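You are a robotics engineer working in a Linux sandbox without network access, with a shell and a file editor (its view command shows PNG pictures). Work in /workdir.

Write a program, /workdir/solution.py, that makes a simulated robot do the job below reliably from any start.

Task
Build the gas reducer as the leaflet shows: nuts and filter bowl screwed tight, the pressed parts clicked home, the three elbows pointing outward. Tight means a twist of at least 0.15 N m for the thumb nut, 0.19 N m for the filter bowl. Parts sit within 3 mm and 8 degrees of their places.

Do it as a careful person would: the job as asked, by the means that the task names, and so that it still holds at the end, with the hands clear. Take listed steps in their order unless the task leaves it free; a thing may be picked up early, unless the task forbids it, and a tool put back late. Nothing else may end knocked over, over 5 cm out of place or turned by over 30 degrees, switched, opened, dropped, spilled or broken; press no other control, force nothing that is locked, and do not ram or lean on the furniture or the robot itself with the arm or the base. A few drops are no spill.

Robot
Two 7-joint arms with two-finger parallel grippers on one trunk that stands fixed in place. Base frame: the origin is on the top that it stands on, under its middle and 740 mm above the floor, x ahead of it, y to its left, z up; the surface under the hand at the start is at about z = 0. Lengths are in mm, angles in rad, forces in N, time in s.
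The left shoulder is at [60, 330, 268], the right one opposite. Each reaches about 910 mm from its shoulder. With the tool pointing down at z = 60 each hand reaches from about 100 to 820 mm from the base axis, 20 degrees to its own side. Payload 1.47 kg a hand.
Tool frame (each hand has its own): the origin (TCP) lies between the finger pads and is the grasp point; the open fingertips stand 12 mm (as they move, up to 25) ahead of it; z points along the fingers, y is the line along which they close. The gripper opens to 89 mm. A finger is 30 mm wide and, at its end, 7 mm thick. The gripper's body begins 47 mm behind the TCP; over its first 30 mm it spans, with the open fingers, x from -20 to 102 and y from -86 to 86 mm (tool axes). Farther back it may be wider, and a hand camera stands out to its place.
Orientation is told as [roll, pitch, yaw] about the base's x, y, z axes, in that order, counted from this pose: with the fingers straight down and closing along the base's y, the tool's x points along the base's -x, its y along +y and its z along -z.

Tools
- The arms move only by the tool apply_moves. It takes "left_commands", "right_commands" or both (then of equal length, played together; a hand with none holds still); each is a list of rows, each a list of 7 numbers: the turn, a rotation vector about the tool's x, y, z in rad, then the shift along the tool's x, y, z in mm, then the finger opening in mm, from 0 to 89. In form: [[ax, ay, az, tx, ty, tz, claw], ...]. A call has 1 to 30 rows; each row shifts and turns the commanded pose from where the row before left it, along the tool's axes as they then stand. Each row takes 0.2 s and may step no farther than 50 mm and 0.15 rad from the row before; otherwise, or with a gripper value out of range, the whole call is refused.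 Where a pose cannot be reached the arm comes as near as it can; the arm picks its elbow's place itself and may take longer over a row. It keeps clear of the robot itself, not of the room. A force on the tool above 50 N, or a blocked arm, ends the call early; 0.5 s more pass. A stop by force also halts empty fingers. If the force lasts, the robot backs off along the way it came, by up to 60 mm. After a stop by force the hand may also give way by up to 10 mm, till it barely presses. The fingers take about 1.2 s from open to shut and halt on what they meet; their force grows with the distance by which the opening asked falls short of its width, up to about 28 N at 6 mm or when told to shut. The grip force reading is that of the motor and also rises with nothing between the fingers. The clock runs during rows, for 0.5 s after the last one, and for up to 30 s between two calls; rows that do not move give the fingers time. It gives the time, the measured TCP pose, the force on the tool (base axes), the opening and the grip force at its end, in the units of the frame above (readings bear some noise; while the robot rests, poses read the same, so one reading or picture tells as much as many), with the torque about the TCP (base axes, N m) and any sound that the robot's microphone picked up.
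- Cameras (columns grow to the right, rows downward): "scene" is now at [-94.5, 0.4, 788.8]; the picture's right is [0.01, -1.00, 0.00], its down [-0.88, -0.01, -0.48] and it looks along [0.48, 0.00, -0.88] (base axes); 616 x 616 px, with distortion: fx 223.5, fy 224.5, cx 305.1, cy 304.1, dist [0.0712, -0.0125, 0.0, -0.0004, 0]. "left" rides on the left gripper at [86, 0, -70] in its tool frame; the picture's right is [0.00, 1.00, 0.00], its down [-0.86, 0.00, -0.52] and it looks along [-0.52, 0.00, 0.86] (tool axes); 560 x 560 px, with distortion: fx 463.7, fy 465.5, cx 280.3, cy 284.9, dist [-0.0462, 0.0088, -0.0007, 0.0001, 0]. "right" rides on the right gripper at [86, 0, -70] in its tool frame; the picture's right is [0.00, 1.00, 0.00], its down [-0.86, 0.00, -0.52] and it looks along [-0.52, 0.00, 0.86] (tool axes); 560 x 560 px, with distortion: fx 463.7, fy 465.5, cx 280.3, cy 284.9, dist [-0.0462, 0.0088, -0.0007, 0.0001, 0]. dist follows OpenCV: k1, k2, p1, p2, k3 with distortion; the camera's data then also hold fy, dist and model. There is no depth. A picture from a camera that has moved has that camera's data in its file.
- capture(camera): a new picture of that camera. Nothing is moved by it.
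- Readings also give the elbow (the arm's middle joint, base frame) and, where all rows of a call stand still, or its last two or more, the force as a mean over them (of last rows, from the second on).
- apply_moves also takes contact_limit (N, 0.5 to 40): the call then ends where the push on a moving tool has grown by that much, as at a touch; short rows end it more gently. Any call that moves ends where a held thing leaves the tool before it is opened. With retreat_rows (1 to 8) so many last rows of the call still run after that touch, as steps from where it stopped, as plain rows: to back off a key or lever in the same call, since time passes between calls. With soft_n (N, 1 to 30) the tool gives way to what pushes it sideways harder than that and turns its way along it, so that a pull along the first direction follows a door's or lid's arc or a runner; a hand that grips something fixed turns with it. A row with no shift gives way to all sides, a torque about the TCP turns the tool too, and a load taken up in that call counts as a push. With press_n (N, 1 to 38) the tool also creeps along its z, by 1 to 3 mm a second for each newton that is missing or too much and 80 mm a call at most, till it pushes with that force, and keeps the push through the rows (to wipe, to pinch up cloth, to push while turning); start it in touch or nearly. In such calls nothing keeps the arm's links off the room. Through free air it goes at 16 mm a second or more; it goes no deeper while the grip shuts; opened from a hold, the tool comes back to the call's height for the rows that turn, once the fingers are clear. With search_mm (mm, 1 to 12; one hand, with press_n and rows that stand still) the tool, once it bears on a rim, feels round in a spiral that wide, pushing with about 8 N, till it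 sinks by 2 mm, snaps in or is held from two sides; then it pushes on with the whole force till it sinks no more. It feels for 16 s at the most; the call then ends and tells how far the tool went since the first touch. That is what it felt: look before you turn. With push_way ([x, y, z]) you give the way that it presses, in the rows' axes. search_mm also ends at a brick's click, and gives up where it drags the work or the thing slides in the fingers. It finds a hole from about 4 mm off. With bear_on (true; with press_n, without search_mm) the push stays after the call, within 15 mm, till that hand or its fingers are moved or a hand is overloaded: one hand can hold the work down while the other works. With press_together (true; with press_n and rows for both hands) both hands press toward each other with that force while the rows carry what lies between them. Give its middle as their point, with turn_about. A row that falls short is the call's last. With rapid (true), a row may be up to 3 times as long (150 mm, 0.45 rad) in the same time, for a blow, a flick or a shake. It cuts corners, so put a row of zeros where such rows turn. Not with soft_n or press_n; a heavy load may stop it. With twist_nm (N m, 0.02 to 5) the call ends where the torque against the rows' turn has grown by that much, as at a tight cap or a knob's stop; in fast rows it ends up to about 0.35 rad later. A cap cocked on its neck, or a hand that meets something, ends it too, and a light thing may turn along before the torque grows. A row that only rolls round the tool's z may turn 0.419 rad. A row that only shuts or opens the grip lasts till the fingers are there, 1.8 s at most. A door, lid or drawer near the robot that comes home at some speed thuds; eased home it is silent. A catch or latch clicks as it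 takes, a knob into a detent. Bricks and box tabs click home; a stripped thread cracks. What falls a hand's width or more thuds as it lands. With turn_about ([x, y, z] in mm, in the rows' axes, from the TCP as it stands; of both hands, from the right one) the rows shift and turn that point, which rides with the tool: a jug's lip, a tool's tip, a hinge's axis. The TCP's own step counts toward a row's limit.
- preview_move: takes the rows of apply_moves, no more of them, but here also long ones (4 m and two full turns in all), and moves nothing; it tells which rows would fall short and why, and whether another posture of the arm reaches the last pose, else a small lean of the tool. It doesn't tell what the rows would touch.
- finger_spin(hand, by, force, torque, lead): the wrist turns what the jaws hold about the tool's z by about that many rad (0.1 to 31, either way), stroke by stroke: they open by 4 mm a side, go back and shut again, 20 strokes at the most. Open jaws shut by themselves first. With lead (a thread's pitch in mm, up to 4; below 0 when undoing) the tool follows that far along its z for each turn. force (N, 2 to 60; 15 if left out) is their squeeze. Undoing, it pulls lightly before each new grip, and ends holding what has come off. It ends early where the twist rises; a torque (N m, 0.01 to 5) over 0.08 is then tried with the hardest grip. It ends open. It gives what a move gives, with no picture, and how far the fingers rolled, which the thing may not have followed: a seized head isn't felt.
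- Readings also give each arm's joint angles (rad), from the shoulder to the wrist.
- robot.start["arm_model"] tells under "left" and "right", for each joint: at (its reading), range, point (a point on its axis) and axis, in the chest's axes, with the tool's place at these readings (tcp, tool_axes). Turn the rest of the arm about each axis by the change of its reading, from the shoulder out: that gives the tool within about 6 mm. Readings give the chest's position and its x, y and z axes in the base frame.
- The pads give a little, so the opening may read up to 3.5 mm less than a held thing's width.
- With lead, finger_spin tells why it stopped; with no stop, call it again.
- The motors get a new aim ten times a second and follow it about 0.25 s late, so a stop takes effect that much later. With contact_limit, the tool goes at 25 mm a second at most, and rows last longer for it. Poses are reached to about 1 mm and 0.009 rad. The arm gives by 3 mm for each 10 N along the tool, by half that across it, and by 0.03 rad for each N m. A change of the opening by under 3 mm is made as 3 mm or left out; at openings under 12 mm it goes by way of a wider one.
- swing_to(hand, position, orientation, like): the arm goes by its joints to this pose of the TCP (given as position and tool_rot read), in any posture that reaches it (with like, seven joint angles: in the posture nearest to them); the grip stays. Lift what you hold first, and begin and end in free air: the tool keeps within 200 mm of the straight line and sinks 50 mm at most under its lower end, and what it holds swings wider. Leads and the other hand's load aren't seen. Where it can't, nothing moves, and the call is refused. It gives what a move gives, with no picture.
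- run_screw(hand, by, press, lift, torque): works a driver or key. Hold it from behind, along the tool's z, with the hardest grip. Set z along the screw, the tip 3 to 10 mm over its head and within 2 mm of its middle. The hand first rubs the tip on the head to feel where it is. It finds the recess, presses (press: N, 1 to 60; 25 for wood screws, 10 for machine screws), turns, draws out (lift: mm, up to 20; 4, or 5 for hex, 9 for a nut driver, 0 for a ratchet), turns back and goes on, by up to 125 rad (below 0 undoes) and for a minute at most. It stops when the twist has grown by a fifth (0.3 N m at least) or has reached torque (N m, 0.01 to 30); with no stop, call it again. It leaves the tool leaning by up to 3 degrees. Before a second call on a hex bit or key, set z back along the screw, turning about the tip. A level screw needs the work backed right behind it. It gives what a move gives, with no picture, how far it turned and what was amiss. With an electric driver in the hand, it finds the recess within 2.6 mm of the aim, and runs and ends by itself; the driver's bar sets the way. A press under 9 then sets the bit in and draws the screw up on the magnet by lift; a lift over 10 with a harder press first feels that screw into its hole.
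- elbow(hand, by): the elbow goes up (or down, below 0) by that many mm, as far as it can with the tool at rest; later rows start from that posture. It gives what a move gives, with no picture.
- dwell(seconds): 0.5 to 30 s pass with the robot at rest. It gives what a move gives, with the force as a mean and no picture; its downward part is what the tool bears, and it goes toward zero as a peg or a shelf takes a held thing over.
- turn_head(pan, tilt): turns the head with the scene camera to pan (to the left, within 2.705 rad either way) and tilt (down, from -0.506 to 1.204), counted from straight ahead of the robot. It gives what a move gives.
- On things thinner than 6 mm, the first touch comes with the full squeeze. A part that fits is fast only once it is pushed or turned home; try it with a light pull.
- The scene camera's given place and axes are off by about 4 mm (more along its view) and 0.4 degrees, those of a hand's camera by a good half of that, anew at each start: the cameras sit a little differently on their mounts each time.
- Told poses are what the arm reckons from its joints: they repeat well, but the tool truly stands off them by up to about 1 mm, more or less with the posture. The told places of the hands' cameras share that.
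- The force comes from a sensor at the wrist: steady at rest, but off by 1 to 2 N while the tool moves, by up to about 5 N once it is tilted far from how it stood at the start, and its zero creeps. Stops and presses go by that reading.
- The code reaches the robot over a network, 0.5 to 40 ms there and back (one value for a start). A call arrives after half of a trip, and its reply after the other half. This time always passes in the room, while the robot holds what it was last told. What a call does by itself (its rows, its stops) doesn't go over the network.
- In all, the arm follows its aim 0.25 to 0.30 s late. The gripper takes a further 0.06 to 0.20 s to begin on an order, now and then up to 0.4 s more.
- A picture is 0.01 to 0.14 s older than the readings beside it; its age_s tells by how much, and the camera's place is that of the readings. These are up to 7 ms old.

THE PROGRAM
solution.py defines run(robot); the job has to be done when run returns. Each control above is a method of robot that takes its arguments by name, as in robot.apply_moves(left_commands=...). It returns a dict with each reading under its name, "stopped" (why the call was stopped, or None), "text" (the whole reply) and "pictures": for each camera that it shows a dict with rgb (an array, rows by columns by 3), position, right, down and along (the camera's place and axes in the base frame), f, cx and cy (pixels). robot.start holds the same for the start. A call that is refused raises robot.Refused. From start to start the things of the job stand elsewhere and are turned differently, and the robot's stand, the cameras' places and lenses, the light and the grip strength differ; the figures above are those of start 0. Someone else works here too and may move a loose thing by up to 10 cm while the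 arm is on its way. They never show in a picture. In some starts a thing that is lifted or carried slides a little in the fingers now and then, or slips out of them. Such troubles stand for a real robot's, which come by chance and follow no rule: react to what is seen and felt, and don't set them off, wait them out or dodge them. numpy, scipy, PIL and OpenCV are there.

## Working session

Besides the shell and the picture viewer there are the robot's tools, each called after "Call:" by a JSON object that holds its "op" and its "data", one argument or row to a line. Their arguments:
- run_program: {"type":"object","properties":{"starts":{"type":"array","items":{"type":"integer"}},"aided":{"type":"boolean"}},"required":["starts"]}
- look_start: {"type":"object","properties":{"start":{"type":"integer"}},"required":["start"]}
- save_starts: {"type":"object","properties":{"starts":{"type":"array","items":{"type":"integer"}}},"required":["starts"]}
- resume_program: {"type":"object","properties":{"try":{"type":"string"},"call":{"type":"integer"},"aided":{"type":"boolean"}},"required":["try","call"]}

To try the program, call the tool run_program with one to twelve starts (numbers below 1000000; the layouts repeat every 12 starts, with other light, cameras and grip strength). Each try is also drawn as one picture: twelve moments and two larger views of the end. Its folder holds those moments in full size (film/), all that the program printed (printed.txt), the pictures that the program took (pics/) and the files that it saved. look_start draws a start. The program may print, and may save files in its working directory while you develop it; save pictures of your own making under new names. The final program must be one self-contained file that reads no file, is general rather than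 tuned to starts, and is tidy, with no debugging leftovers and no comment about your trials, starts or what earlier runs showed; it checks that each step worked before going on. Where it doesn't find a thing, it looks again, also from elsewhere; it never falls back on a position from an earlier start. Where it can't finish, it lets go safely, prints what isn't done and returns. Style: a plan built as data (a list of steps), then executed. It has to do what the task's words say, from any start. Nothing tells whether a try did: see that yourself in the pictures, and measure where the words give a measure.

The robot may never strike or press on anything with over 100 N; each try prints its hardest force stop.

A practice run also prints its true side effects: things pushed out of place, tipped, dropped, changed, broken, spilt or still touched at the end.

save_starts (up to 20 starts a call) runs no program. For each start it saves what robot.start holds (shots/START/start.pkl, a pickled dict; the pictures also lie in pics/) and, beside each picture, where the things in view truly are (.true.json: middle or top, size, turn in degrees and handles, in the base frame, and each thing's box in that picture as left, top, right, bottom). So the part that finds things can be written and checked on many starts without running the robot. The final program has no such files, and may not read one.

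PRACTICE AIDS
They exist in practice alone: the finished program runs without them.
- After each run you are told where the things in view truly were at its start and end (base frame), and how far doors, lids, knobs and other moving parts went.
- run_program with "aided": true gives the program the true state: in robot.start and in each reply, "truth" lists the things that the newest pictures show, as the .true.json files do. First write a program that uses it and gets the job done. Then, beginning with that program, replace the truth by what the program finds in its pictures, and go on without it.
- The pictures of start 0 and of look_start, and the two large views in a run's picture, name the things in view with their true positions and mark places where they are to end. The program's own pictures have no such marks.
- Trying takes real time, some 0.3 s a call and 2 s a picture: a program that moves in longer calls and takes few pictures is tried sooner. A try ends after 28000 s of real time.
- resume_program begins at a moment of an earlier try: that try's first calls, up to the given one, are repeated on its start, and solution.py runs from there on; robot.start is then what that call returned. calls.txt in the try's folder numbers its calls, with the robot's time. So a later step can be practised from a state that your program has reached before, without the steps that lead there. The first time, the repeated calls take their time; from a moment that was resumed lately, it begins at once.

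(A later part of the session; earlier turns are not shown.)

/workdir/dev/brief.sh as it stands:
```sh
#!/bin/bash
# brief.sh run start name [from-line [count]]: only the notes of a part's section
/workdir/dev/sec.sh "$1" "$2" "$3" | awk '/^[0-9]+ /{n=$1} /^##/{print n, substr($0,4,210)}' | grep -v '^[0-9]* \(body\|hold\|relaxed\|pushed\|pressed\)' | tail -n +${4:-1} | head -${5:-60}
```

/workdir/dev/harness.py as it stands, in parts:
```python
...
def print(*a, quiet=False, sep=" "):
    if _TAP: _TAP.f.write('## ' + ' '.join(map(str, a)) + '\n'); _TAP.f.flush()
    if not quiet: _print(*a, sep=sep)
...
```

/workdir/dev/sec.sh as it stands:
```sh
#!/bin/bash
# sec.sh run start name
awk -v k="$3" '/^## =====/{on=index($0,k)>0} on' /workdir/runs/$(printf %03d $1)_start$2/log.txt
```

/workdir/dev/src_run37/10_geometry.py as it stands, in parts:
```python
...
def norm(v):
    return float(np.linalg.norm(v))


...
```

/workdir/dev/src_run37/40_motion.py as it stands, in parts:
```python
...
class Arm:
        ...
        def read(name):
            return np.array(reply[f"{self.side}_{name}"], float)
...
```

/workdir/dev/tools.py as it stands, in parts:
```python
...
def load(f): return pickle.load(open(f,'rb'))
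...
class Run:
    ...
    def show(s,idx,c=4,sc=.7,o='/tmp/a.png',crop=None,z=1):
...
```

Call:
{"op": "run_program", "data": {
  "starts": [94,82],
  "aided": true
}}

```text
start 94: the program ran to its end; ended at 1204 s after 567 calls; force stops 0; side effects: none; picture: runs/039_start94/film.png
truly, at the start (base frame, mm): valve pin middle [294.0, 261.0, 7.0], turned -162.0 degrees; valve lever middle [236.0, 369.0, 4.0], turned -12.0 degrees; diaphragm middle [137.0, -4.0, 11.0], turned 91.0 degrees; main spring middle [467.0, -47.0, 15.0], turned 76.0 degrees; spring seat middle [397.0, 267.0, 7.0], turned 27.0 degrees; reducer cover middle [149.0, 137.0, 27.0], turned -139.0 degrees; filter element middle [369.0, 130.0, 13.0], turned 31.0 degrees; ring magnet middle [349.0, 244.0, 5.0], turned -78.0 degrees; thumb nut middle [197.0, -120.0, 7.0], turned 34.0 degrees; thumb nut middle [442.0, -248.0, 7.0], turned 167.0 degrees; thumb nut middle [420.0, -313.0, 7.0], turned -122.0 degrees; thumb nut middle [146.0, -194.0, 7.0], turned -107.0 degrees; adjuster cap middle [234.0, -465.0, 7.0], turned 46.0 degrees; filter bowl middle [533.0, 179.0, 19.0], turned 126.0 degrees; water elbow middle [206.0, -400.0, 9.0], turned -173.0 degrees; water elbow middle [356.0, -537.0, 9.0], turned -90.0 degrees
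truly, at the end (base frame, mm): valve pin middle [294.0, 261.0, 7.0], turned -162.0 degrees; valve lever middle [236.0, 369.0, 4.0], turned -12.0 degrees; diaphragm middle [137.0, -4.0, 11.0], turned 91.0 degrees; main spring middle [467.0, -47.0, 15.0], turned 76.0 degrees; spring seat middle [397.0, 267.0, 7.0], turned 27.0 degrees; reducer cover middle [149.0, 137.0, 27.0], turned -139.0 degrees; filter element middle [369.0, 130.0, 13.0], turned 31.0 degrees; ring magnet middle [349.0, 244.0, 5.0], turned -78.0 degrees; thumb nut middle [197.0, -120.0, 7.0], turned 34.0 degrees; thumb nut middle [442.0, -248.0, 7.0], turned 167.0 degrees; thumb nut middle [420.0, -313.0, 7.0], turned -122.0 degrees; thumb nut middle [146.0, -194.0, 7.0], turned -107.0 degrees; adjuster cap middle [234.0, -465.0, 7.0], turned 46.0 degrees; filter bowl middle [533.0, 179.0, 19.0], turned 126.0 degrees; water elbow middle [206.0, -400.0, 9.0], turned -173.0 degrees; water elbow middle [356.0, -537.0, 9.0], turned -90.0 degrees
room 5 left [256.94 -64.96  68.74] [ 0.18  0.54 -0.82]
real 1189s, in calls 1141s, pictures 25

start 82: the program ran to its end; ended at 1245 s after 573 calls; force stops 0; side effects: none; picture: runs/039_start82/film.png
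truly, at the start (base frame, mm): valve pin middle [294.0, 261.0, 7.0], turned -162.0 degrees; valve lever middle [236.0, 369.0, 4.0], turned -12.0 degrees; diaphragm middle [137.0, -4.0, 11.0], turned 91.0 degrees; main spring middle [467.0, -47.0, 15.0], turned 76.0 degrees; spring seat middle [397.0, 267.0, 7.0], turned 27.0 degrees; reducer cover middle [149.0, 137.0, 27.0], turned -139.0 degrees; filter element middle [369.0, 130.0, 13.0], turned 31.0 degrees; ring magnet middle [349.0, 244.0, 5.0], turned -78.0 degrees; thumb nut middle [197.0, -120.0, 7.0], turned 34.0 degrees; thumb nut middle [442.0, -248.0, 7.0], turned 167.0 degrees; thumb nut middle [420.0, -313.0, 7.0], turned -122.0 degrees; thumb nut middle [146.0, -194.0, 7.0], turned -107.0 degrees; adjuster cap middle [234.0, -465.0, 7.0], turned 46.0 degrees; filter bowl middle [533.0, 179.0, 19.0], turned 126.0 degrees; water elbow middle [206.0, -400.0, 9.0], turned -173.0 degrees; water elbow middle [356.0, -537.0, 9.0], turned -90.0 degrees
truly, at the end (base frame, mm): valve pin middle [294.0, 261.0, 7.0], turned -162.0 degrees; valve lever middle [236.0, 369.0, 4.0], turned -12.0 degrees; diaphragm middle [137.0, -4.0, 11.0], turned 91.0 degrees; main spring middle [467.0, -47.0, 15.0], turned 76.0 degrees; spring seat middle [397.0, 267.0, 7.0], turned 27.0 degrees; reducer cover middle [149.0, 137.0, 27.0], turned -139.0 degrees; filter element middle [369.0, 130.0, 13.0], turned 31.0 degrees; ring magnet middle [349.0, 244.0, 5.0], turned -78.0 degrees; thumb nut middle [197.0, -120.0, 7.0], turned 34.0 degrees; thumb nut middle [420.0, -313.0, 7.0], turned -122.0 degrees; thumb nut middle [146.0, -194.0, 7.0], turned -107.0 degrees; adjuster cap middle [234.0, -465.0, 7.0], turned 46.0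 degrees; filter bowl middle [533.0, 179.0, 19.0], turned 126.0 degrees; water elbow middle [206.0, -400.0, 9.0], turned -173.0 degrees; water elbow middle [356.0, -537.0, 9.0], turned -90.0 degrees; gas elbow middle [235.0, -15.0, 9.0], turned 168.0 degrees
room 5 left [257.38 -63.85  68.64] [ 0.19  0.54 -0.82]
real 1247s, in calls 1190s, pictures 31
```

```bash
cd /workdir; grep -h TRIAL runs/039_start94/log.txt | head -30 | cut -c10-190; python3 - <<'E'
import re,numpy as np
for s in (94,82):
    D={'search':[],'push':[]}
    for l in open(f'/workdir/runs/039_start{s}/log.txt'):
        if 'TRIAL' in l:
            v=[np.array(x.replace(',',' ').split(),float) for x in re.findall(r'\[([^\]]*)\]',l)[:5]]
            D[l.split()[3]].append([v[1][2],v[2][2],np.linalg.norm(v[3][:2]),v[3][2],np.linalg.norm(v[4])])
    for k,d in D.items():
        d=np.array(d); print(s,k,len(d),'mean',d.mean(0).round(2),'max',d.max(0).round(2))
E
```

```text
0 search [0.02 0.63 0.  ] [0.38 1.22 4.99] [ 0.45  1.83 -0.27] [ 0.6 -0.2  0.6] [0.09, 0.0, 0.03] 24.2 0 : it sank and bears again, or is held from two sides; the comm
1 push [-0.5   0.63  0.  ] [0.05 1.19 4.41] [-0.03  1.65 -0.24] [ 4.2 -1.6  3.5] [0.15, -0.14, -0.04] 24.3 0 
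2 search [-0.26 -0.11  0.  ] [-0.18  0.35  5.83] [ 0.1   0.99 -0.41] [0.4 0.3 0.5] [0.13, -0.03, 0.03] 24.1 0 : it sank and bears again, or is held from two sides; the comm
3 push [ 0.46 -0.13  0.  ] [1.32 0.31 6.01] [ 0.03  1.77 -0.31] [-0.1 -0.6  4.4] [0.18, -0.09, 0.02] 24.7 0 
4 search [ 0.07 -0.66  0.  ] [0.35 0.29 5.37] [ 0.34  1.33 -0.27] [ 0.3 -0.2  0.5] [0.15, -0.04, 0.02] 24.4 0 : it sank and bears again, or is held from two sides; the comm
5 push [0.35 0.05 0.  ] [0.23 0.26 5.29] [0.29 0.63 4.96] [-0.9  2.   4.8] [0.23, -0.08, 0.06] 24.2 0 
6 search [-0.24  0.4   0.  ] [-0.36  0.5   5.42] [ 1.01  1.97 -0.46] [-11.8  -3.3   5.7] [0.14, 0.1, 0.12] 24.9 0 
7 push [-0.28 -0.07  0.  ] [0.81 0.93 5.37] [ 0.29  2.27 -0.33] [ 1.1 -0.5  5.4] [0.25, -0.18, -0.01] 23.9 0 
8 search [-0.51 -0.14  0.  ] [-0.3   0.71  6.05] [ 0.55  1.98 -0.1 ] [ 0.  -0.4  0. ] [0.17, -0.05, 0.01] 24.6 0 : it sank and bears again, or is held from two sides; the comm
9 push [-0.42 -0.33  0.  ] [-0.02  0.3   6.39] [0.16 1.38 5.21] [0.8 2.2 5.5] [0.29, -0.17, 0.02] 24.1 0 
10 search [ 0.35 -0.31  0.  ] [0.58 0.3  5.89] [ 0.38  2.02 -0.11] [-0.1 -0.5  0. ] [0.18, -0.07, 0.01] 24.2 0 : it sank and bears again, or is held from two sides; the comm
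11 push [-0.02  0.67  0.  ] [0.66 1.09 5.33] [ 0.11  1.6  -0.5 ] [ 2.  -0.9  5. ] [0.23, -0.15, 0.0] 23.5 0 
12 search [0.65 0.31 0.  ] [0.64 0.95 4.99] [ 0.67  1.13 -0.55] [ 0.3 -0.1 -0.2] [0.14, -0.04, 0.01] 24.1 0 : it sank and bears again, or is held from two sides; the comm
13 push [ 0.06 -0.31  0.  ] [ 0.37 -0.33  5.97] [0.34 0.66 5.05] [1.2 3.5 4.8] [0.26, -0.11, 0.06] 24.6 0 
14 search [-0.48  0.66  0.  ] [-0.03  0.95  5.25] [ 0.17  1.82 -0.36] [ 0.9 -0.4 -0.3] [0.15, -0.04, 0.01] 24.1 0 : it sank and bears again, or is held from two sides; the comm
15 push [ 0.02 -0.54  0.  ] [0.07 0.1  5.73] [-0.17  1.16  2.29] [ 1.9  1.  -0.2] [0.12, -0.03, 0.03] 23.9 0 
16 search [0.17 0.39 0.  ] [0.26 0.66 4.71] [ 0.24  1.16 -0.56] [0.8 0.3 0. ] [0.15, 0.01, 0.06] 23.9 0 : it sank and bears again, or is held from two sides; the comm
17 push [0.16 0.58 0.  ] [0.79 0.86 5.22] [ 0.35  1.69 -0.54] [ 1.8 -1.9  3.3] [0.13, -0.08, -0.01] 24.1 0 
18 search [-0.64  0.04  0.  ] [0.18 0.52 4.99] [ 0.26  1.16 -0.45] [1.  0.2 0.1] [0.15, 0.02, 0.07] 24.3 0 : it sank and bears again, or is held from two sides; the comm
19 push [-0.06 -0.61  0.  ] [ 0.13 -0.32  5.6 ] [0.28 0.63 4.85] [1.1 2.6 5.3] [0.25, -0.09, 0.08] 24.4 0 
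20 search [0.2  0.49 0.  ] [0.45 0.12 5.29] [ 0.59  1.26 -0.48] [ 0.3  0.  -0.4] [0.18, 0.0, 0.06] 24.2 0 : it sank and bears again, or is held from two sides; the comm
21 push [ 0.13 -0.34  0.  ] [ 0.38 -0.39  5.65] [-0.    0.99  1.39] [ 1.3  0.8 -2.1] [0.2, -0.03, 0.04] 24.3 0 
22 search [0.48 0.01 0.  ] [ 0.29 -0.12  5.49] [ 0.24  1.28 -0.65] [0.8 0.  0.3] [0.12, 0.0, 0.04] 24.1 0 : it sank and bears again, or is held from two sides; the comm
23 push [0.02 0.35 0.  ] [ 0.24  1.05 -0.31] [ 0.25  1.04 -0.51] [0.7 0.5 5.8] [0.16, -0.08, 0.03] 24.7 0 
24 search [-0.49  0.45  0.  ] [0.36 0.83 0.89] [ 2.1   2.98 -0.84] [-0.2  0.6  6.9] [0.22, -0.1, 0.04] 24.3 0 
25 push [0.26 0.4  0.  ] [ 0.67 -0.23  6.57] [ 0.2  -0.11  6.65] [ 1.1 -0.5  5.5] [0.16, -0.1, 0.04] 24.0 0 
26 search [-0.43  0.42  0.  ] [-0.54  0.69  6.57] [ 1.34  2.9  -0.84] [0.6 0.7 1.1] [0.16, -0.04, 0.04] 24.4 0 : it sank and bears again, or is held from two sides; the comm
27 push [-0.43 -0.59  0.  ] [ 0.28 -0.57  6.51] [ 0.3  -0.57  6.51] [ 1.  -0.2  5.6] [0.17, -0.12, 0.04] 24.4 0 
28 search [0.5  0.51 0.  ] [0.07 0.7  6.23] [ 1.44  3.43 -1.02] [0.8 0.6 0.9] [0.18, -0.06, 0.03] 23.9 0 : it sank and bears again, or is held from two sides; the comm
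29 push [ 0.53 -0.04  0.  ] [ 0.37 -0.44  6.26] [ 0.45 -0.37  6.19] [-1.1  0.1  6.1] [0.21, -0.12, 0.03] 24.1 0 
94 search 40 mean [ 2.06 -7.84  1.59  0.55  0.18] max [ 6.57  0.15 12.25  6.9   0.33]
94 push 40 mean [ 1.93 -1.73  2.66  3.75  0.24] max [6.57 6.65 4.88 6.1  0.34]
82 search 40 mean [ 4.33 -0.9   1.97  2.38  0.18] max [ 6.64 -0.32 10.07  7.9   0.29]
82 push 40 mean [4.33 2.91 2.44 5.04 0.18] max [6.64 6.62 4.7  7.1  0.29]
```

```bash
cd /workdir; dev/brief.sh 37 89 "valve lever" 1 50; echo ------; dev/brief.sh 37 89 "diaphragm" 1 30;  echo -----; dev/brief.sh 37 89 "main spring" 1 30; echo -----; dev/brief.sh 37 89 "spring seat" 1 400 | tail -32; echo ----; dev/brief.sh 37 89 "cover" 1 30
```

```text
 ===== valve lever
194 seen valve lever[144. 152.]1 thumb nut[185.  72.]1
198 move left yaw -4.59 tilt -0.45 open 24.2 to [346.  88.  46.] yaw -1.57 tries 1 price 8.5 effort 0.7 sprawl 0.41 0.27
200 there [0.81 1.07 0.  ] 0.75 0.48
203 there [-0.22 -0.08  0.  ] 0.83 0.4
203 between [145.02 153.59   3.45] up [ 0. -0.  1.] off [-0.13 -0.05  0.09]
204 width 1.1
207 valve lever: the valve lever slipped out of the fingers
207 ===== valve lever
210 seen diaphragm[224. 335.]1 cover[355. 419.]1? water elbow[140. -42.]0? valve lever[190. 134.]1 thumb nut[186.  72.]1 ring magnet[293. 280.]1
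213 seen valve lever[190. 134.]1 thumb nut[185.  73.]1
227 fallen [180. 140.   4.] [190.51 133.94   4.98] [0.02 0.03 1.  ] 0.81 0.269 0.84
227 settled 0.81 0.72
229 move right yaw -3.73 tilt 0.0 open 24.2 to [346.  88.  46.] yaw -1.57 tries 1 price 6.9 effort 0.4 sprawl 0.14 0.29
231 there [ 0.17 -0.41  0.  ] 0.81 0.89
234 flip 0.77 0.73
234 there [ 0.58 -0.29  0.  ] 0.75 0.83
234 between [191.22 133.32   4.96] up [0.02 0.03 1.  ] off [-0.64 -0.98 -0.36]
235 width 1.1
242 touch True [0.58 0.44 0.51]
245 measure 1 [ 0.1 -0.  -0.2] [ 0.1  -0.28] yaw -0.9 0.79 386
------
 ===== diaphragm
250 seen diaphragm[225. 335.]1 ring magnet[294. 281.]1
252 move left yaw -3.67 tilt -0.45 open 30.7 to [346. 100.  54.] yaw -3.67 tries 1 price 5.9 effort 0.2 sprawl 0.23 0.21
254 there [-0.07  0.22  0.  ] 0.7 0.91
257 there [-0.02 -0.25  0.  ] 0.67 0.65
257 between [224.83 335.49  10.82] up [0. 0. 1.] off [-0.36 -0.34 -0.64]
258 width 0.1
265 touch True [ 0.03  0.39 -0.19]
268 measure 1 [0.34 0.38 0.58] [ 0.65 -1.47] yaw 0.0 0.68 1454
-----
 ===== main spring
271 seen main spring[227. 487.]1 spring seat[140. 498.]1
273 move left yaw -2.09 tilt -0.3 open 38.3 to [345. 100.  58.] yaw -3.14 tries 1 price 5.2 effort 0.0 sprawl 0.06 0.08
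275 there [-0.24  0.18  0.  ] 0.85 0.75
278 there [-0.21 -0.61  0.  ] 0.64 0.58
278 between [226.66 486.56  14.41] up [-0.  0.  1.] off [-0.57 -0.24 -0.42]
279 width 0.7
286 touch True [ 0.8   0.01 -0.92]
289 measure 1 [ 0.13 -0.08 -1.2 ] [-0.21 -0.15] yaw -60.0 0.92 307
-----
1081 ===== spring seat
1087 seen water elbow[139. -41.]0 adjuster cap[ 148. -164.]1 ring magnet[294. 280.]1 thumb nut[186.  73.]1
1090 seen cover[357. 421.]1 filter element[414. 291.]1 thumb nut[187.  73.]1? ring magnet[295. 280.]1 thumb nut[338. 473.]0
1105 fallen [196.  76.  12.] [188.41  75.5   10.88] [-0.94  0.03  0.35] 0.6 0.178 0.48
1105 settled 0.6 0.57
1107 move right yaw -0.86 tilt 0.8 open 38.9 to [345. 101.  83.] yaw -1.39 tries 1 price 6.4 effort 0.0 sprawl 0.03 0.13
1109 there [ 0.09 -0.51  0.  ] 0.27 0.3
1109 spring seat: the spring seat is no longer where it was
1109 ===== spring seat
1114 seen water elbow[139. -42.]0 filter element[412. 290.]1 thumb nut[186.  72.]1 thumb nut[436. -70.]1? ring magnet[293. 280.]1 adjuster cap[ 147. -165.]1? ring magnet[ 444. -170.]0?
1117 seen gas elbow[ 368. -197.]0 water elbow[138. -41.]0 thumb nut[ 358. -293.]1 thumb nut[185.  73.]1 adjuster cap[ 147. -164.]1
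1131 fallen [196.  72.  12.] [188.97  75.4    9.24] [-0.81 -0.14  0.56] 0.53 0.151 0.44
1151 seen thumb nut[185.  72.]1 water elbow[136. -42.]0? water elbow[ 449. -185.]0 thumb nut[435. -71.]1?
1167 fallen [188.  68.  12.] [187.58  74.23   8.76] [-0.12  0.08 -0.99] 0.36 0.218 0.33
1167 fallen [180.  80.   8.] [187.14  75.35  11.34] [-0.91  0.04  0.41] 0.36 0.177 0.44
1173 seen water elbow[138. -41.]0 thumb nut[185.  72.]1 adjuster cap[ 146. -164.]1?
1179 seen gas elbow[ 368. -198.]0 water elbow[138. -42.]0 water elbow[ 440. -184.]0 thumb nut[ 515. -200.]1 thumb nut[ 358. -294.]1 thumb nut[435. -70.]1 adjuster cap[ 147. -165.]1
1183 seen gas elbow[ 368. -199.]0 water elbow[ 440. -184.]0? thumb nut[ 358. -295.]1
1196 fallen [ 360. -296.    8.] [ 357.69 -297.1     7.16] [ 0.18 -0.05  0.98] 0.4 0.222 0.38
1202 seen water elbow[ 439. -184.]0 thumb nut[ 514. -201.]1
1216 fallen [ 512. -196.   12.] [ 512.8  -197.66    9.22] [-0.86  0.01  0.5 ] 0.42 0.184 0.45
1219 seen thumb nut[435. -71.]1 gas elbow[ 367. -199.]0 water elbow[ 439. -185.]0 thumb nut[ 357. -293.]1
1235 fallen [436. -76.  12.] [436.52 -73.47  10.1 ] [-0.87 -0.05  0.49] 0.42 0.186 0.46
1240 seen cover[357. 420.]1 spring seat[338. 471.]1
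1256 move left yaw 1.57 tilt 0.3 open 32.9 to [345. 101.  83.] yaw -4.71 tries 1 price 8.0 effort 0.5 sprawl 0.0 0.18
1258 there [ 0.38 -2.47  0.  ] 0.44 0.83
1261 flip 0.62 0.62
1261 there [-0.41  0.7   0.  ] 0.54 0.84
1261 between [338.24 469.07   7.16] up [0. 0. 1.] off [-0.55  0.17  0.49]
1262 width 0.1
1269 touch True [ 0.7  -0.58 -1.19]
1272 measure 1 [ 0.78 -2.05  1.49] [1.07 1.35] yaw 0.2 0.62 487
----
 ===== cover
1275 seen cover[357. 419.]1 filter bowl[475. 427.]-0?
1277 move left yaw -2.62 tilt 0.0 open 51.4 to [346. 101.  60.] yaw -3.92 tries 1 price 2.3 effort 0.0 sprawl 0.25 0.26
1279 there [-0.68 -0.24  0.  ] 0.64 0.96
1282 there [ 0.32 -0.    0.  ] 0.52 0.88
1282 between [357.07 419.33  26.89] up [-0.  0.  1.] off [-0.52  0.06  0.44]
1283 width 0.0
1291 touch True [ 0.08 -0.33  1.88]
1292 search [-1.16 -0.06  1.8 ] : it sank and bears again, or is held from two sides; the comm
1295 measure 1 [-0.67 -0.74  2.03] [-0.28 -0.24] yaw 0.0 0.67 3894
```

```bash
cd /workdir; python3 - <<'E'
import pickle
sh=pickle.load(open('runs/037_start89/shots.pkl','rb'))
last={}
for i,s in enumerate(sh):
    for t in s['truth'] or []:
        nm=t.get('name') or t.get('what')
        if any(k in nm for k in('spring','lever','diaph','cover','pin')):
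            key={k:v for k,v in t.items() if k not in('box','boxes','name','in')}
            m=tuple(round(x) for x in t['middle'])
            if last.get(nm)!=m: print(i,s['n'],nm,str(key)[:170]); last[nm]=m
E
```

```text
Traceback (most recent call last):
  File "<stdin>", line 9, in <module>
KeyError: 'middle'
```

```bash
cd /workdir; python3 - <<'E'
import pickle
sh=pickle.load(open('runs/037_start89/shots.pkl','rb'))
last={}
for i,s in enumerate(sh):
    for t in s['truth'] or []:
        nm=t.get('name') or t.get('what')
        if any(k in nm for k in('spring','lever','diaph','cover','pin')) and 'middle' in t:
            key={k:v for k,v in t.items() if k not in('box','boxes','name','in')}
            m=tuple(round(x) for x in t['middle'])
            if last.get(nm)!=m: print(i,s['n'],nm,str(key)[:170]); last[nm]=m
print([(i,s['n'],s.get('by')) for i,s in enumerate(sh) if 1236<s['n']<1297])
E
```

```text
[(310, 1240, 'watch'), (311, 1244, 'watch'), (312, 1248, 'watch'), (313, 1251, 'watch'), (314, 1254, 'watch'), (315, 1258, 'pick'), (316, 1261, 'pick'), (317, 1266, 'bring'), (318, 1272, 'examine'), (319, 1275, 'watch'), (320, 1279, 'pick'), (321, 1282, 'pick'), (322, 1287, 'bring'), (323, 1295, 'examine')]
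```

```bash
cd /workdir; python3 - <<'E'
exec(open('dev/tools.py').read())
R=Run(37,89)
for i in (310,315,316,317,318,322,323):
    print(i,[ {k:v for k,v in t.items() if k!='box' and k!='boxes'} for t in R.shots[i]['truth'] if 'spring' in str(t.get('name'))])
R.show([310,311,312,313,315,316,317,318],c=4,sc=.85)
E
```

```text
310 [{'name': 'spring seat', 'centre': [338.0, 467.0, 14.0], 'size': [25.0, 25.0, 14.0], 'yaw': 76.0, 'tilt': 180, 'foot_top_z': [7.0, 21.0]}]
315 [{'name': 'spring seat', 'centre': [338.0, 467.0, 14.0], 'size': [25.0, 25.0, 14.0], 'yaw': 76.0, 'tilt': 180, 'foot_top_z': [7.0, 21.0]}]
316 [{'name': 'spring seat', 'centre': [338.0, 467.0, 14.0], 'size': [25.0, 25.0, 14.0], 'yaw': 76.0, 'tilt': 180, 'foot_top_z': [7.0, 21.0]}]
317 [{'name': 'main spring', 'centre': [346.0, 100.0, 73.0], 'size': [25.0, 24.0, 30.0], 'yaw': -101.0, 'tilt': 0, 'foot_top_z': [58.0, 88.0]}, {'name': 'spring seat', 'centre': [345.0, 99.0, 118.0], 'size': [25.0, 25.0, 14.0], 'yaw': 77.0, 'tilt': 180, 'foot_top_z': [111.0, 125.0]}]
318 [{'name': 'main spring', 'centre': [346.0, 100.0, 73.0], 'size': [25.0, 24.0, 30.0], 'yaw': -101.0, 'tilt': 0, 'foot_top_z': [58.0, 88.0]}, {'name': 'spring seat', 'centre': [346.0, 98.0, 95.0], 'size': [25.0, 25.0, 14.0], 'yaw': 77.0, 'tilt': 180, 'foot_top_z': [88.0, 102.0]}]
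322 []
323 []
```

View /tmp/a.png

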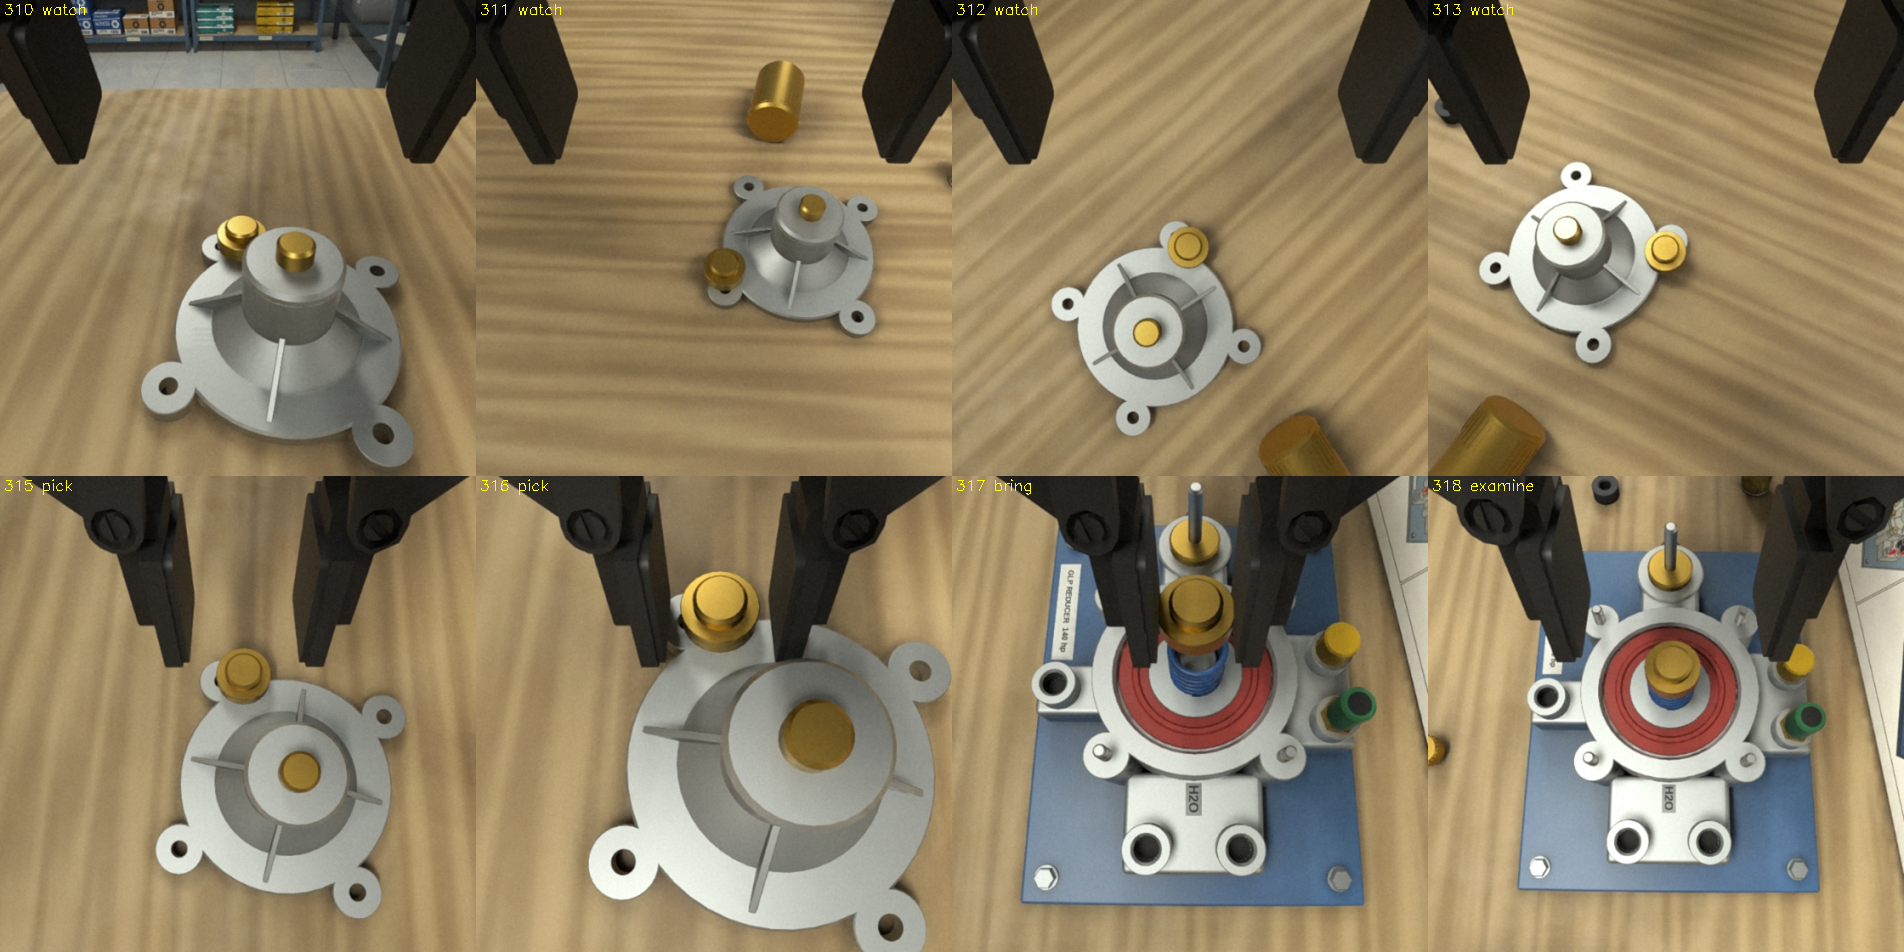

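```bash
cd /workdir; cat dev/src/35_scan.py
```

```text
# ---------------------------------------------------------------- finding things in a picture

@dataclass(eq=False)
class Part:
    kind: Kind
    pose: Pose
    odds: dict = field(default_factory=dict)  # how well each kind matches what was seen, 1 for the best
    whole: bool = True
    view: View = None

    @property
    def thing(self):
        return self.kind.shape, self.pose

    @property
    def middle(self):
        return self.pose(self.kind.shape.middle)

    def overlaps(self, other):
        return norm((self.middle - other.middle)[:2]) < 0.6 * (self.kind.shape.radius + other.kind.shape.radius)


def pieces_of(things):
    return [(piece, pose) for shape, pose in things for piece in shape.pieces]


def table_outline(view):
    """The corners of the wooden top."""
    grid = np.stack(np.meshgrid(np.arange(-300, 1100, 5), np.arange(-1200, 1200, 5), 0.0), -1)[:, :, 0]
    wood = ndimage.binary_opening(view.sample(view.likeness("wood"), view.project(grid)) > 0.6, iterations=3)
    labels, count = ndimage.label(wood)
    if not count:
        return None
    largest = labels == np.bincount(labels[wood]).argmax()
    return cv2.boxPoints(cv2.minAreaRect(grid[largest][:, :2].astype(np.float32)))


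def floor_under(point, fixtures):
    """The height of what a loose part at this point lies on."""
    for shape, pose in fixtures:
        ground = shape.pieces[0].corners.reshape(-1, 3)
        x, y, _ = pose.inv(point)
        if shape in (BODY, BLOCK) and (ground.min(0)[:2] < (x, y)).all() and ((x, y) < ground.max(0)[:2]).all():
            return float(ground[:, 2].max())
    return 0.0


def refit(kind, pose, views, reaches, others=(), rocking=0.0):
    """Fits a part that rests on something; with rocking it may also stand higher, lower or aslant."""
    spins = kind.folds or abs(pose.axis[2]) < 0.98
    freedom = (5, 5, rocking * 20, rocking, rocking, 0.2 if spins else 0)
    return fit(kind.shape, pose, views, freedom, reaches, others)


def other_way_up(kind, pose, views, freedom, others):
    """The part's pose turned over, provided that the pictures clearly favour it."""
    fits = []
    for _ in range(4):
        fits.append(fit(kind.shape, pose, views, freedom, (8, 5, 3, 2), others))
        pose = kind.turned_over(fits[-1].pose)
    same, over = best_fit(fits[::2]), best_fit(fits[1::2])
    dbg('flip', round(same.score, 2), round(over.score, 2))
    return over.pose if over.score > max(same.score + 0.03, 0.45) else None


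def shows_hollow(view, pose):
    """Whether what is taken for the bowl's closed end is so much darker than its wall that it must be the open one."""
    points, normals, _, _ = BOWL.shape.patches
    facing = (unit(pose.inv(view.pose.p) - points) * normals).sum(1) > 0.3
    radii, reds = np.linalg.norm(points[:, :2], axis=1), view.sample(view.soft, view.project(pose(points)))[:, 0]
    end, wall = reds[facing & (radii < 13) & (normals[:, 2] > 0.9)], reds[facing & (radii > 18)]
    return len(end) > 0 and len(wall) > 0 and np.percentile(end, 25) < 0.31 * np.median(wall)


class Scan:
    """A picture set against what is known to be in it; screens hide the table, fixtures may have parts on them."""

    def __init__(self, view, outline, screens, fixtures=()):
        self.view, self.fixtures = view, list(fixtures)
        self.open = self.on_table(outline) & ~view.covered(pieces_of([*screens, *view.fingers]), 6 if view.tool else 2)
        self.open[[0, -1]] = self.open[:, [0, -1]] = False
        self.backdrop = view.likeness("wood")
        pieces = pieces_of(fixtures)
        for colour in {piece.colour for piece, _ in pieces}:
            there = view.covered([(piece, pose) for piece, pose in pieces if piece.colour == colour], 3)
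            alike = ("grey", "black", "white", colour)
            self.backdrop = np.maximum(self.backdrop, there * np.minimum(sum(map(view.likeness, alike)), 1))
        self.gain, self.marks = map(lru_cache(maxsize=None), (self.gain, self.marks))

    def on_table(self, outline):
        columns, rows = (np.arange(1.5, size, 4) for size in self.view.size)
        points = self.view.on_level(np.stack(np.meshgrid(columns, rows), -1))[:, :2] - outline.mean(0)
        sides = np.diff(outline[:3], axis=0)
        inside = (np.abs(points @ unit(sides).T) < np.linalg.norm(sides, axis=1) / 2 - 12).all(1)
        return np.kron(inside.reshape(len(rows), -1), np.ones((4, 4), bool))

    def shows(self, points, margin=4):
        """Which points are in plain sight, with so many pixels to spare."""
        room = cv2.distanceTransform(self.open.astype(np.uint8), cv2.DIST_L2, 3)
        return (self.view.sample(room, self.view.project(points)) > margin) & self.view.sees(points, self.fixtures)

    def gain(self, colour):
        """How much better this colour accounts for each pixel than what is known."""
        return (0.8 * self.view.likeness(colour) + 0.2 - self.backdrop) * self.open

    def marks(self, colour):
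        """Like gain, but also for the fixtures' own colours: grey over blue, blue if rippled, black if it stands out."""
        view = self.view
        lightness, scale = TINT_LEAST[0] + view.tints[0] * TINT_SPREAD[0] / 3, view.focal[0] / view.pose.p[2]

        def off(*colours):
            return ~view.covered([entry for entry in pieces_of(self.fixtures) if entry[0].colour in colours], 3)

        if colour == "grey":
            strange = off("grey", "slate")
        elif colour == "blue":
            pitch = int(6 * scale)
            strange = (ndimage.grey_closing(lightness, pitch) - ndimage.grey_opening(lightness, pitch)) / 0.25 - 0.5
        elif colour == "black":
            around = np.minimum(ndimage.grey_closing(lightness, int(30 * scale)), -0.3)
            strange = off("black") * (around - lightness) / 0.45
        else:
            return self.gain(colour)
        strange = 1.8 * view.likeness(colour) * np.clip(strange, 0, 1) - 0.8 - view.likeness("wood")
        return np.float32(np.maximum(self.gain(colour), strange * self.open))

    def placings(self, shape, turns, near, reach, floor=0.0):
        """For each turn of the shape: the area that it accounts for at best within reach, and its pose there."""
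        view = self.view
        points, normals, colours, _ = shape.patches
        centre, eye = view.project(near[None])[0], view.pose.p
        cell = shape.spacing * 1.3
        step = cell * view.focal[0] / view.pose.inv(vec(*near[:2], shape.half[2]))[2]
        half, slide = int(shape.radius * 1.5 / cell) + 1, int(reach / cell) + 1
        offsets = np.arange(-half - slide, half + slide + 1) * step
        grid = np.stack(np.meshgrid(offsets, offsets), -1) + centre
        gains = [sum(view.sample(self.gain(colour), grid + np.multiply(shift, step)) / 4
                     for shift in itertools.product((-0.25, 0.25), repeat=2)) for colour in shape.palette]
        for R in turns:
            height = shape.resting(R, near, floor)(shape.middle)[2]
            pose = shape.resting(R, eye + (near - eye) * (height - eye[2]) / (near[2] - eye[2]), floor)
            facing = ((pose.inv(eye) - points) * normals).sum(1) > 0
            local = (view.pose.inv @ pose)(points[facing])
            order = np.argsort(-local[:, 2])
            i, j = np.clip(((view.pixels(local[order]) - centre) / step).round().astype(int) + half, 0, 2 * half).T
            stamp = np.full((2 * half + 1,) * 2, -1)
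            stamp[j, i] = colours[facing][order]
            areas = sum(cv2.matchTemplate(gain, np.float32(stamp == k), cv2.TM_CCORR) for k, gain in enumerate(gains))
            _, area, _, place = cv2.minMaxLoc(areas)
            middle = view.on_level(centre + np.subtract(place, slide) * step, height)[0]
            yield area * cell ** 2, shape.resting(R, middle, floor)

    def worth(self, shape, pose, gain=None):
        """The area that the shape accounts for in this pose, and the area that it shows."""
        gain = gain or self.gain
        points, normals, colours, areas = shape.patches
        areas = areas * (unit(pose.inv(self.view.pose.p) - points) * normals).sum(1)
        shown = areas > 0
        shown[shown] = self.view.sees(pose(points[shown]), [(shape, pose), *self.fixtures])
        pixels = self.view.project(pose(points[shown]))
        gains = sum(self.view.sample(gain(name), pixels) * (colours[shown] == k) for k, name in enumerate(shape.palette))
        return float(gains @ areas[shown]), float(areas[shown].sum())

    def locate(self, shape, places):
        """The fit of a large thing that stands roughly square to the robot and near one of the places."""
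        turns = [turn(EZ * yaw) for yaw in np.linspace(-0.6, 0.6, 13)]
        hits = [max(self.placings(shape, turns[::3], place, 110), key=first) for place in places]
        fits = []
        for _, pose in sorted(hits, key=first)[-6:]:
            area, pose = max(self.placings(shape, turns, pose(shape.middle), 40), key=first)
            found = fit(shape, pose, [self.view], (15, 15, 0, 0, 0, 0.1), (5, 3, 2))
            fits.append((area * found.score ** 2, found))
        return max(fits, key=first)[1]

    def identify(self, blob, kinds):
        """The part that best accounts for a patch of pixels, if any does."""
        view = self.view
        pixels = np.argwhere(blob)[:, ::-1]
        near = view.on_level(pixels.mean(0), 10)[0]
        floor = floor_under(near, self.fixtures)
        scale = view.focal[0] / view.pose.inv(near)[2]
        area, reach = len(pixels) / scale ** 2, np.ptp(pixels, axis=0).max() / scale / 2 + 6
        hits = []
        for kind in kinds:
            alike = np.max([self.gain(colour)[blob] for colour in kind.shape.palette], 0).mean()
            if alike < 0.33 or kind.shape.radius ** 2 > 6 * area:
                continue
            for rest in kind.rests:
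                headings = yaws(24)
                if abs(rest[2, 2]) > 0.99:
                    headings = headings / kind.folds if kind.folds else [0]
                turns = [turn(EZ * yaw) @ rest for yaw in headings]
                usual = kind.usual(rest)
                found = sorted(self.placings(kind.shape, turns, near, reach, floor), key=first, reverse=True)
                other_way = [hit for hit in found if norm(rotvec(hit[1].R.T @ found[0][1].R)) > 2.5]
                hits += [(worth * (1 if usual else 0.88), kind, pose, usual) for worth, pose in found[:1] + other_way[:1]]
        hits.sort(key=first, reverse=True)
        fits = []
        for rough, kind, pose, usual in hits[:8]:
            if rough > max(0.72 * hits[0][0], 25):
                found = refit(kind, pose, [view], (2 + 2 * scale, 2 + scale, 2), self.fixtures)
                worth, shown = self.worth(kind.shape, found.pose)
                if worth > 0.3 * shown and found.score > 0.25:
                    fits.append((worth * (0.3 + found.score) * (1 if usual else 0.88), kind, found.pose))
        if not fits:
            return None
        best, kind, pose = max(fits, key=first)
        if kind is BOWL and shows_hollow(view, pose):
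            pose = refit(kind, kind.turned_over(pose), [view], (2 + scale, 2), self.fixtures).pose
        odds = {other: worth / best for worth, other, _ in sorted(fits, key=first)}
        return Part(kind, pose, odds, bool(self.open[ndimage.binary_dilation(blob, iterations=4)].all()))

    def parts(self, kinds):
        colours = {colour for kind in kinds for colour in kind.shape.palette}
        strange = cv2.GaussianBlur(np.max([self.gain(colour) for colour in colours], 0), (0, 0), 1.2)
        left, found = strange > 0.3, []
        least = 25 * (self.view.focal[0] / self.view.pose.p[2]) ** 2
        for _ in range(30):
            labels, count = ndimage.label(left)
            sizes = np.bincount(labels[left], minlength=1)
            if sizes.max() < least:
                break
            blob = labels == sizes.argmax()
            part = self.identify(blob, kinds)
            taken = self.view.covered(pieces_of([part.thing]), 3) if part else blob
            if part and (taken & blob).any():
                found.append(part)
                for colour in colours:
                    self.gain(colour)[taken] = 0
            left &= ~(taken if (taken & blob).any() else blob)
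        return found


def any_turns(kind):
    """Turns, evenly spread, that cover every way in which the part can lean."""
    tilts = [turn(EZ * yaw) @ turn(EY * lean) for lean in np.linspace(0, np.pi, 9)
             for yaw in yaws(max(1, round(16 * np.sin(lean))))]
    spins = yaws(16)[:16 // kind.folds if kind.folds else 1]
    return [R @ turn(EZ * spin) for R in tilts for spin in spins if R[2, 2] > -0.1 or not kind.reversible]


def weighed(shape, found, others):
    """The fit, marked down if it has the shape floating, or sunk into the table or one of the other things."""
    points = found.pose(shape.balls[:, :3])
    gaps = np.min([points[:, 2] + 1.5] + [other.gaps(pose.inv(points)) for other, pose in others], 0)
    doubt = (gaps < 0).mean() + 0.03 * max(0.0, gaps.min() - 2.5)
    return Fit(found.pose, found.score - doubt, found.shown)


def fit_any_way(kind, centre, views, marks, others):
    """The fit of a part that lies near the centre; marks holds each view's map for each of the part's colours."""
    shape = kind.shape
    stride = len(shape.patches[0]) // 900 + 1
    points, normals, colours, _ = (array[::stride] for array in shape.patches)
    places = centre + np.array(list(itertools.product(np.linspace(-0.35, 0.35, 5), repeat=3))) * shape.radius
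    turns = any_turns(kind)
    worth = np.zeros((len(turns), len(places)))
    for view, maps in zip(views, marks):
        sight, there, middle = view.pose.p - centre, view.project(places), view.project(centre)
        cell = shape.radius / 7 * view.focal[0] / norm(sight)
        for row, R in zip(worth, turns):
            front = np.flatnonzero(normals @ (sight @ R) > 0)
            front = front[np.argsort(-points[front] @ (sight @ R))]
            stamp = ((view.project(centre + (points[front] - shape.weight_centre) @ R.T) - middle) / cell).round()
            once = np.unique(stamp @ (1, 1000), return_index=True)[1]
            x, y = np.clip((there[:, None] + stamp[once] * cell).round(), 0, view.size - 1).astype(int).transpose(2, 0, 1)
            row += maps[colours[front[once]], y, x].sum(1)
    hits = [(row.max(), Pose(places[row.argmax()] - R @ shape.weight_centre, R)) for row, R in zip(worth, turns)]
    freedom = np.repeat((shape.radius / 5, 0.2), 3)
    reaches = [reach for reach in (20, 11, 6, 3, 2) if reach < max(7, 0.4 * shape.radius)]
    guesses = [pose for _, pose in sorted(hits, key=first)[-20:]]
    if not kind.folds:
        guesses += [pose.shifted(toward(way) * 0.25 * shape.radius) for _, pose in hits if abs(pose.axis[2]) > 0.99
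                    for way in yaws(5)]
    fits = []
    for _ in range(3):
        fits += [weighed(shape, fit(shape, pose, views, freedom, reaches, others), others) for pose in guesses]
        guesses = [found.pose for found in sorted(fits, key=lambda found: found.score)[-3:]]
        guesses += [kind.turned_over(pose) for pose in guesses if not kind.reversible]
        guesses += [pose.shifted(pose.R @ way * 0.2 * shape.radius) for pose in guesses[2::3]
                    for way in (EX, EY, EZ, -EX, -EY, -EZ) if best_fit(fits).score < 0.68]
    return best_fit(fits)


def settled(kind, found, views, others):
    """The fitted pose, or the one near it with the part at rest on a level surface if that matches about as well."""
    shape, R, middle = kind.shape, found.pose.R, found.pose(kind.shape.middle)
    R = swing(R @ kind.rest_like(R)[2], EZ) @ R
    pose = shape.resting(R, middle, floor_under(middle, others))
    rise = (middle - pose(shape.middle))[2]
    level = weighed(shape, refit(kind, pose.raised(rise * (abs(rise) > 4)), views, (5, 3, 2), others), others)
    dbg('settled', round(found.score, 2), round(level.score, 2))
    return level.pose if level.score > found.score - 0.06 else found.pose


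def perches(shape, fixtures, centre, reach):
    """Where within reach of the centre the shape's middle may be when it lies on the table or on a fixture."""
    steps = np.arange(-reach, reach, 4)
    tops = [np.array(list(itertools.product(steps + centre[0], steps + centre[1], [0])))]
    tops = np.vstack(tops + [pose(stand.patches[0][stand.patches[1][:, 2] > 0.5]) for stand, pose in fixtures])
    tops = tops[np.linalg.norm((tops - centre)[:, :2], axis=1) < reach]
    cells = np.vstack([tops + EZ * height for height in (shape.half.min(), shape.half.max())])
    return np.unique((cells / 4).round(), axis=0) * 4


def find_fallen(kind, scans, cells):
    """The best fit, in pictures from several sides, of a part that lies in any way at one of the cells."""
    shape, fixtures, views = kind.shape, scans[0].fixtures, [scan.view for scan in scans]
    marks = [np.array([scan.marks(colour) for colour in shape.palette]) for scan in scans]
    votes, voters = np.zeros((2, len(cells)))
    for view, maps in zip(views, marks):
        blurred = cv2.GaussianBlur(maps.max(0), (0, 0), 0.2 * shape.radius * view.focal[0] / view.pose.p[2])
        seen = view.sees(cells, fixtures)
        votes, voters = votes + seen * view.sample(blurred, view.project(cells)), voters + seen
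    votes, fits = votes / (voters + 1), [Fit(Pose(), 0.0, 0.0)]
    while len(fits) < 7 and votes.max(initial=0) > 0.2 and fits[-1].score < 0.68:
        centre = cells[votes.argmax()]
        votes[np.linalg.norm(cells - centre, axis=1) < min(shape.radius, 25)] = 0
        found = fit_any_way(kind, centre, views, marks, fixtures)
        if found.score > 0.6:
            votes[np.linalg.norm(cells - centre, axis=1) < shape.radius] = 0
        worth, shown = np.mean([scan.worth(shape, found.pose, scan.marks) for scan in scans], 0)
        fits.append(found if shown > 0.05 * shape.patches[3].sum() and worth > 0.15 * shown else fits[0])
        dbg('fallen', centre, found.pose(shape.middle), found.pose.R[2], round(found.score, 2), round(shown / shape.patches[3].sum(), 3), round(worth / max(shown, 1), 2))
    return best_fit(fits)
```

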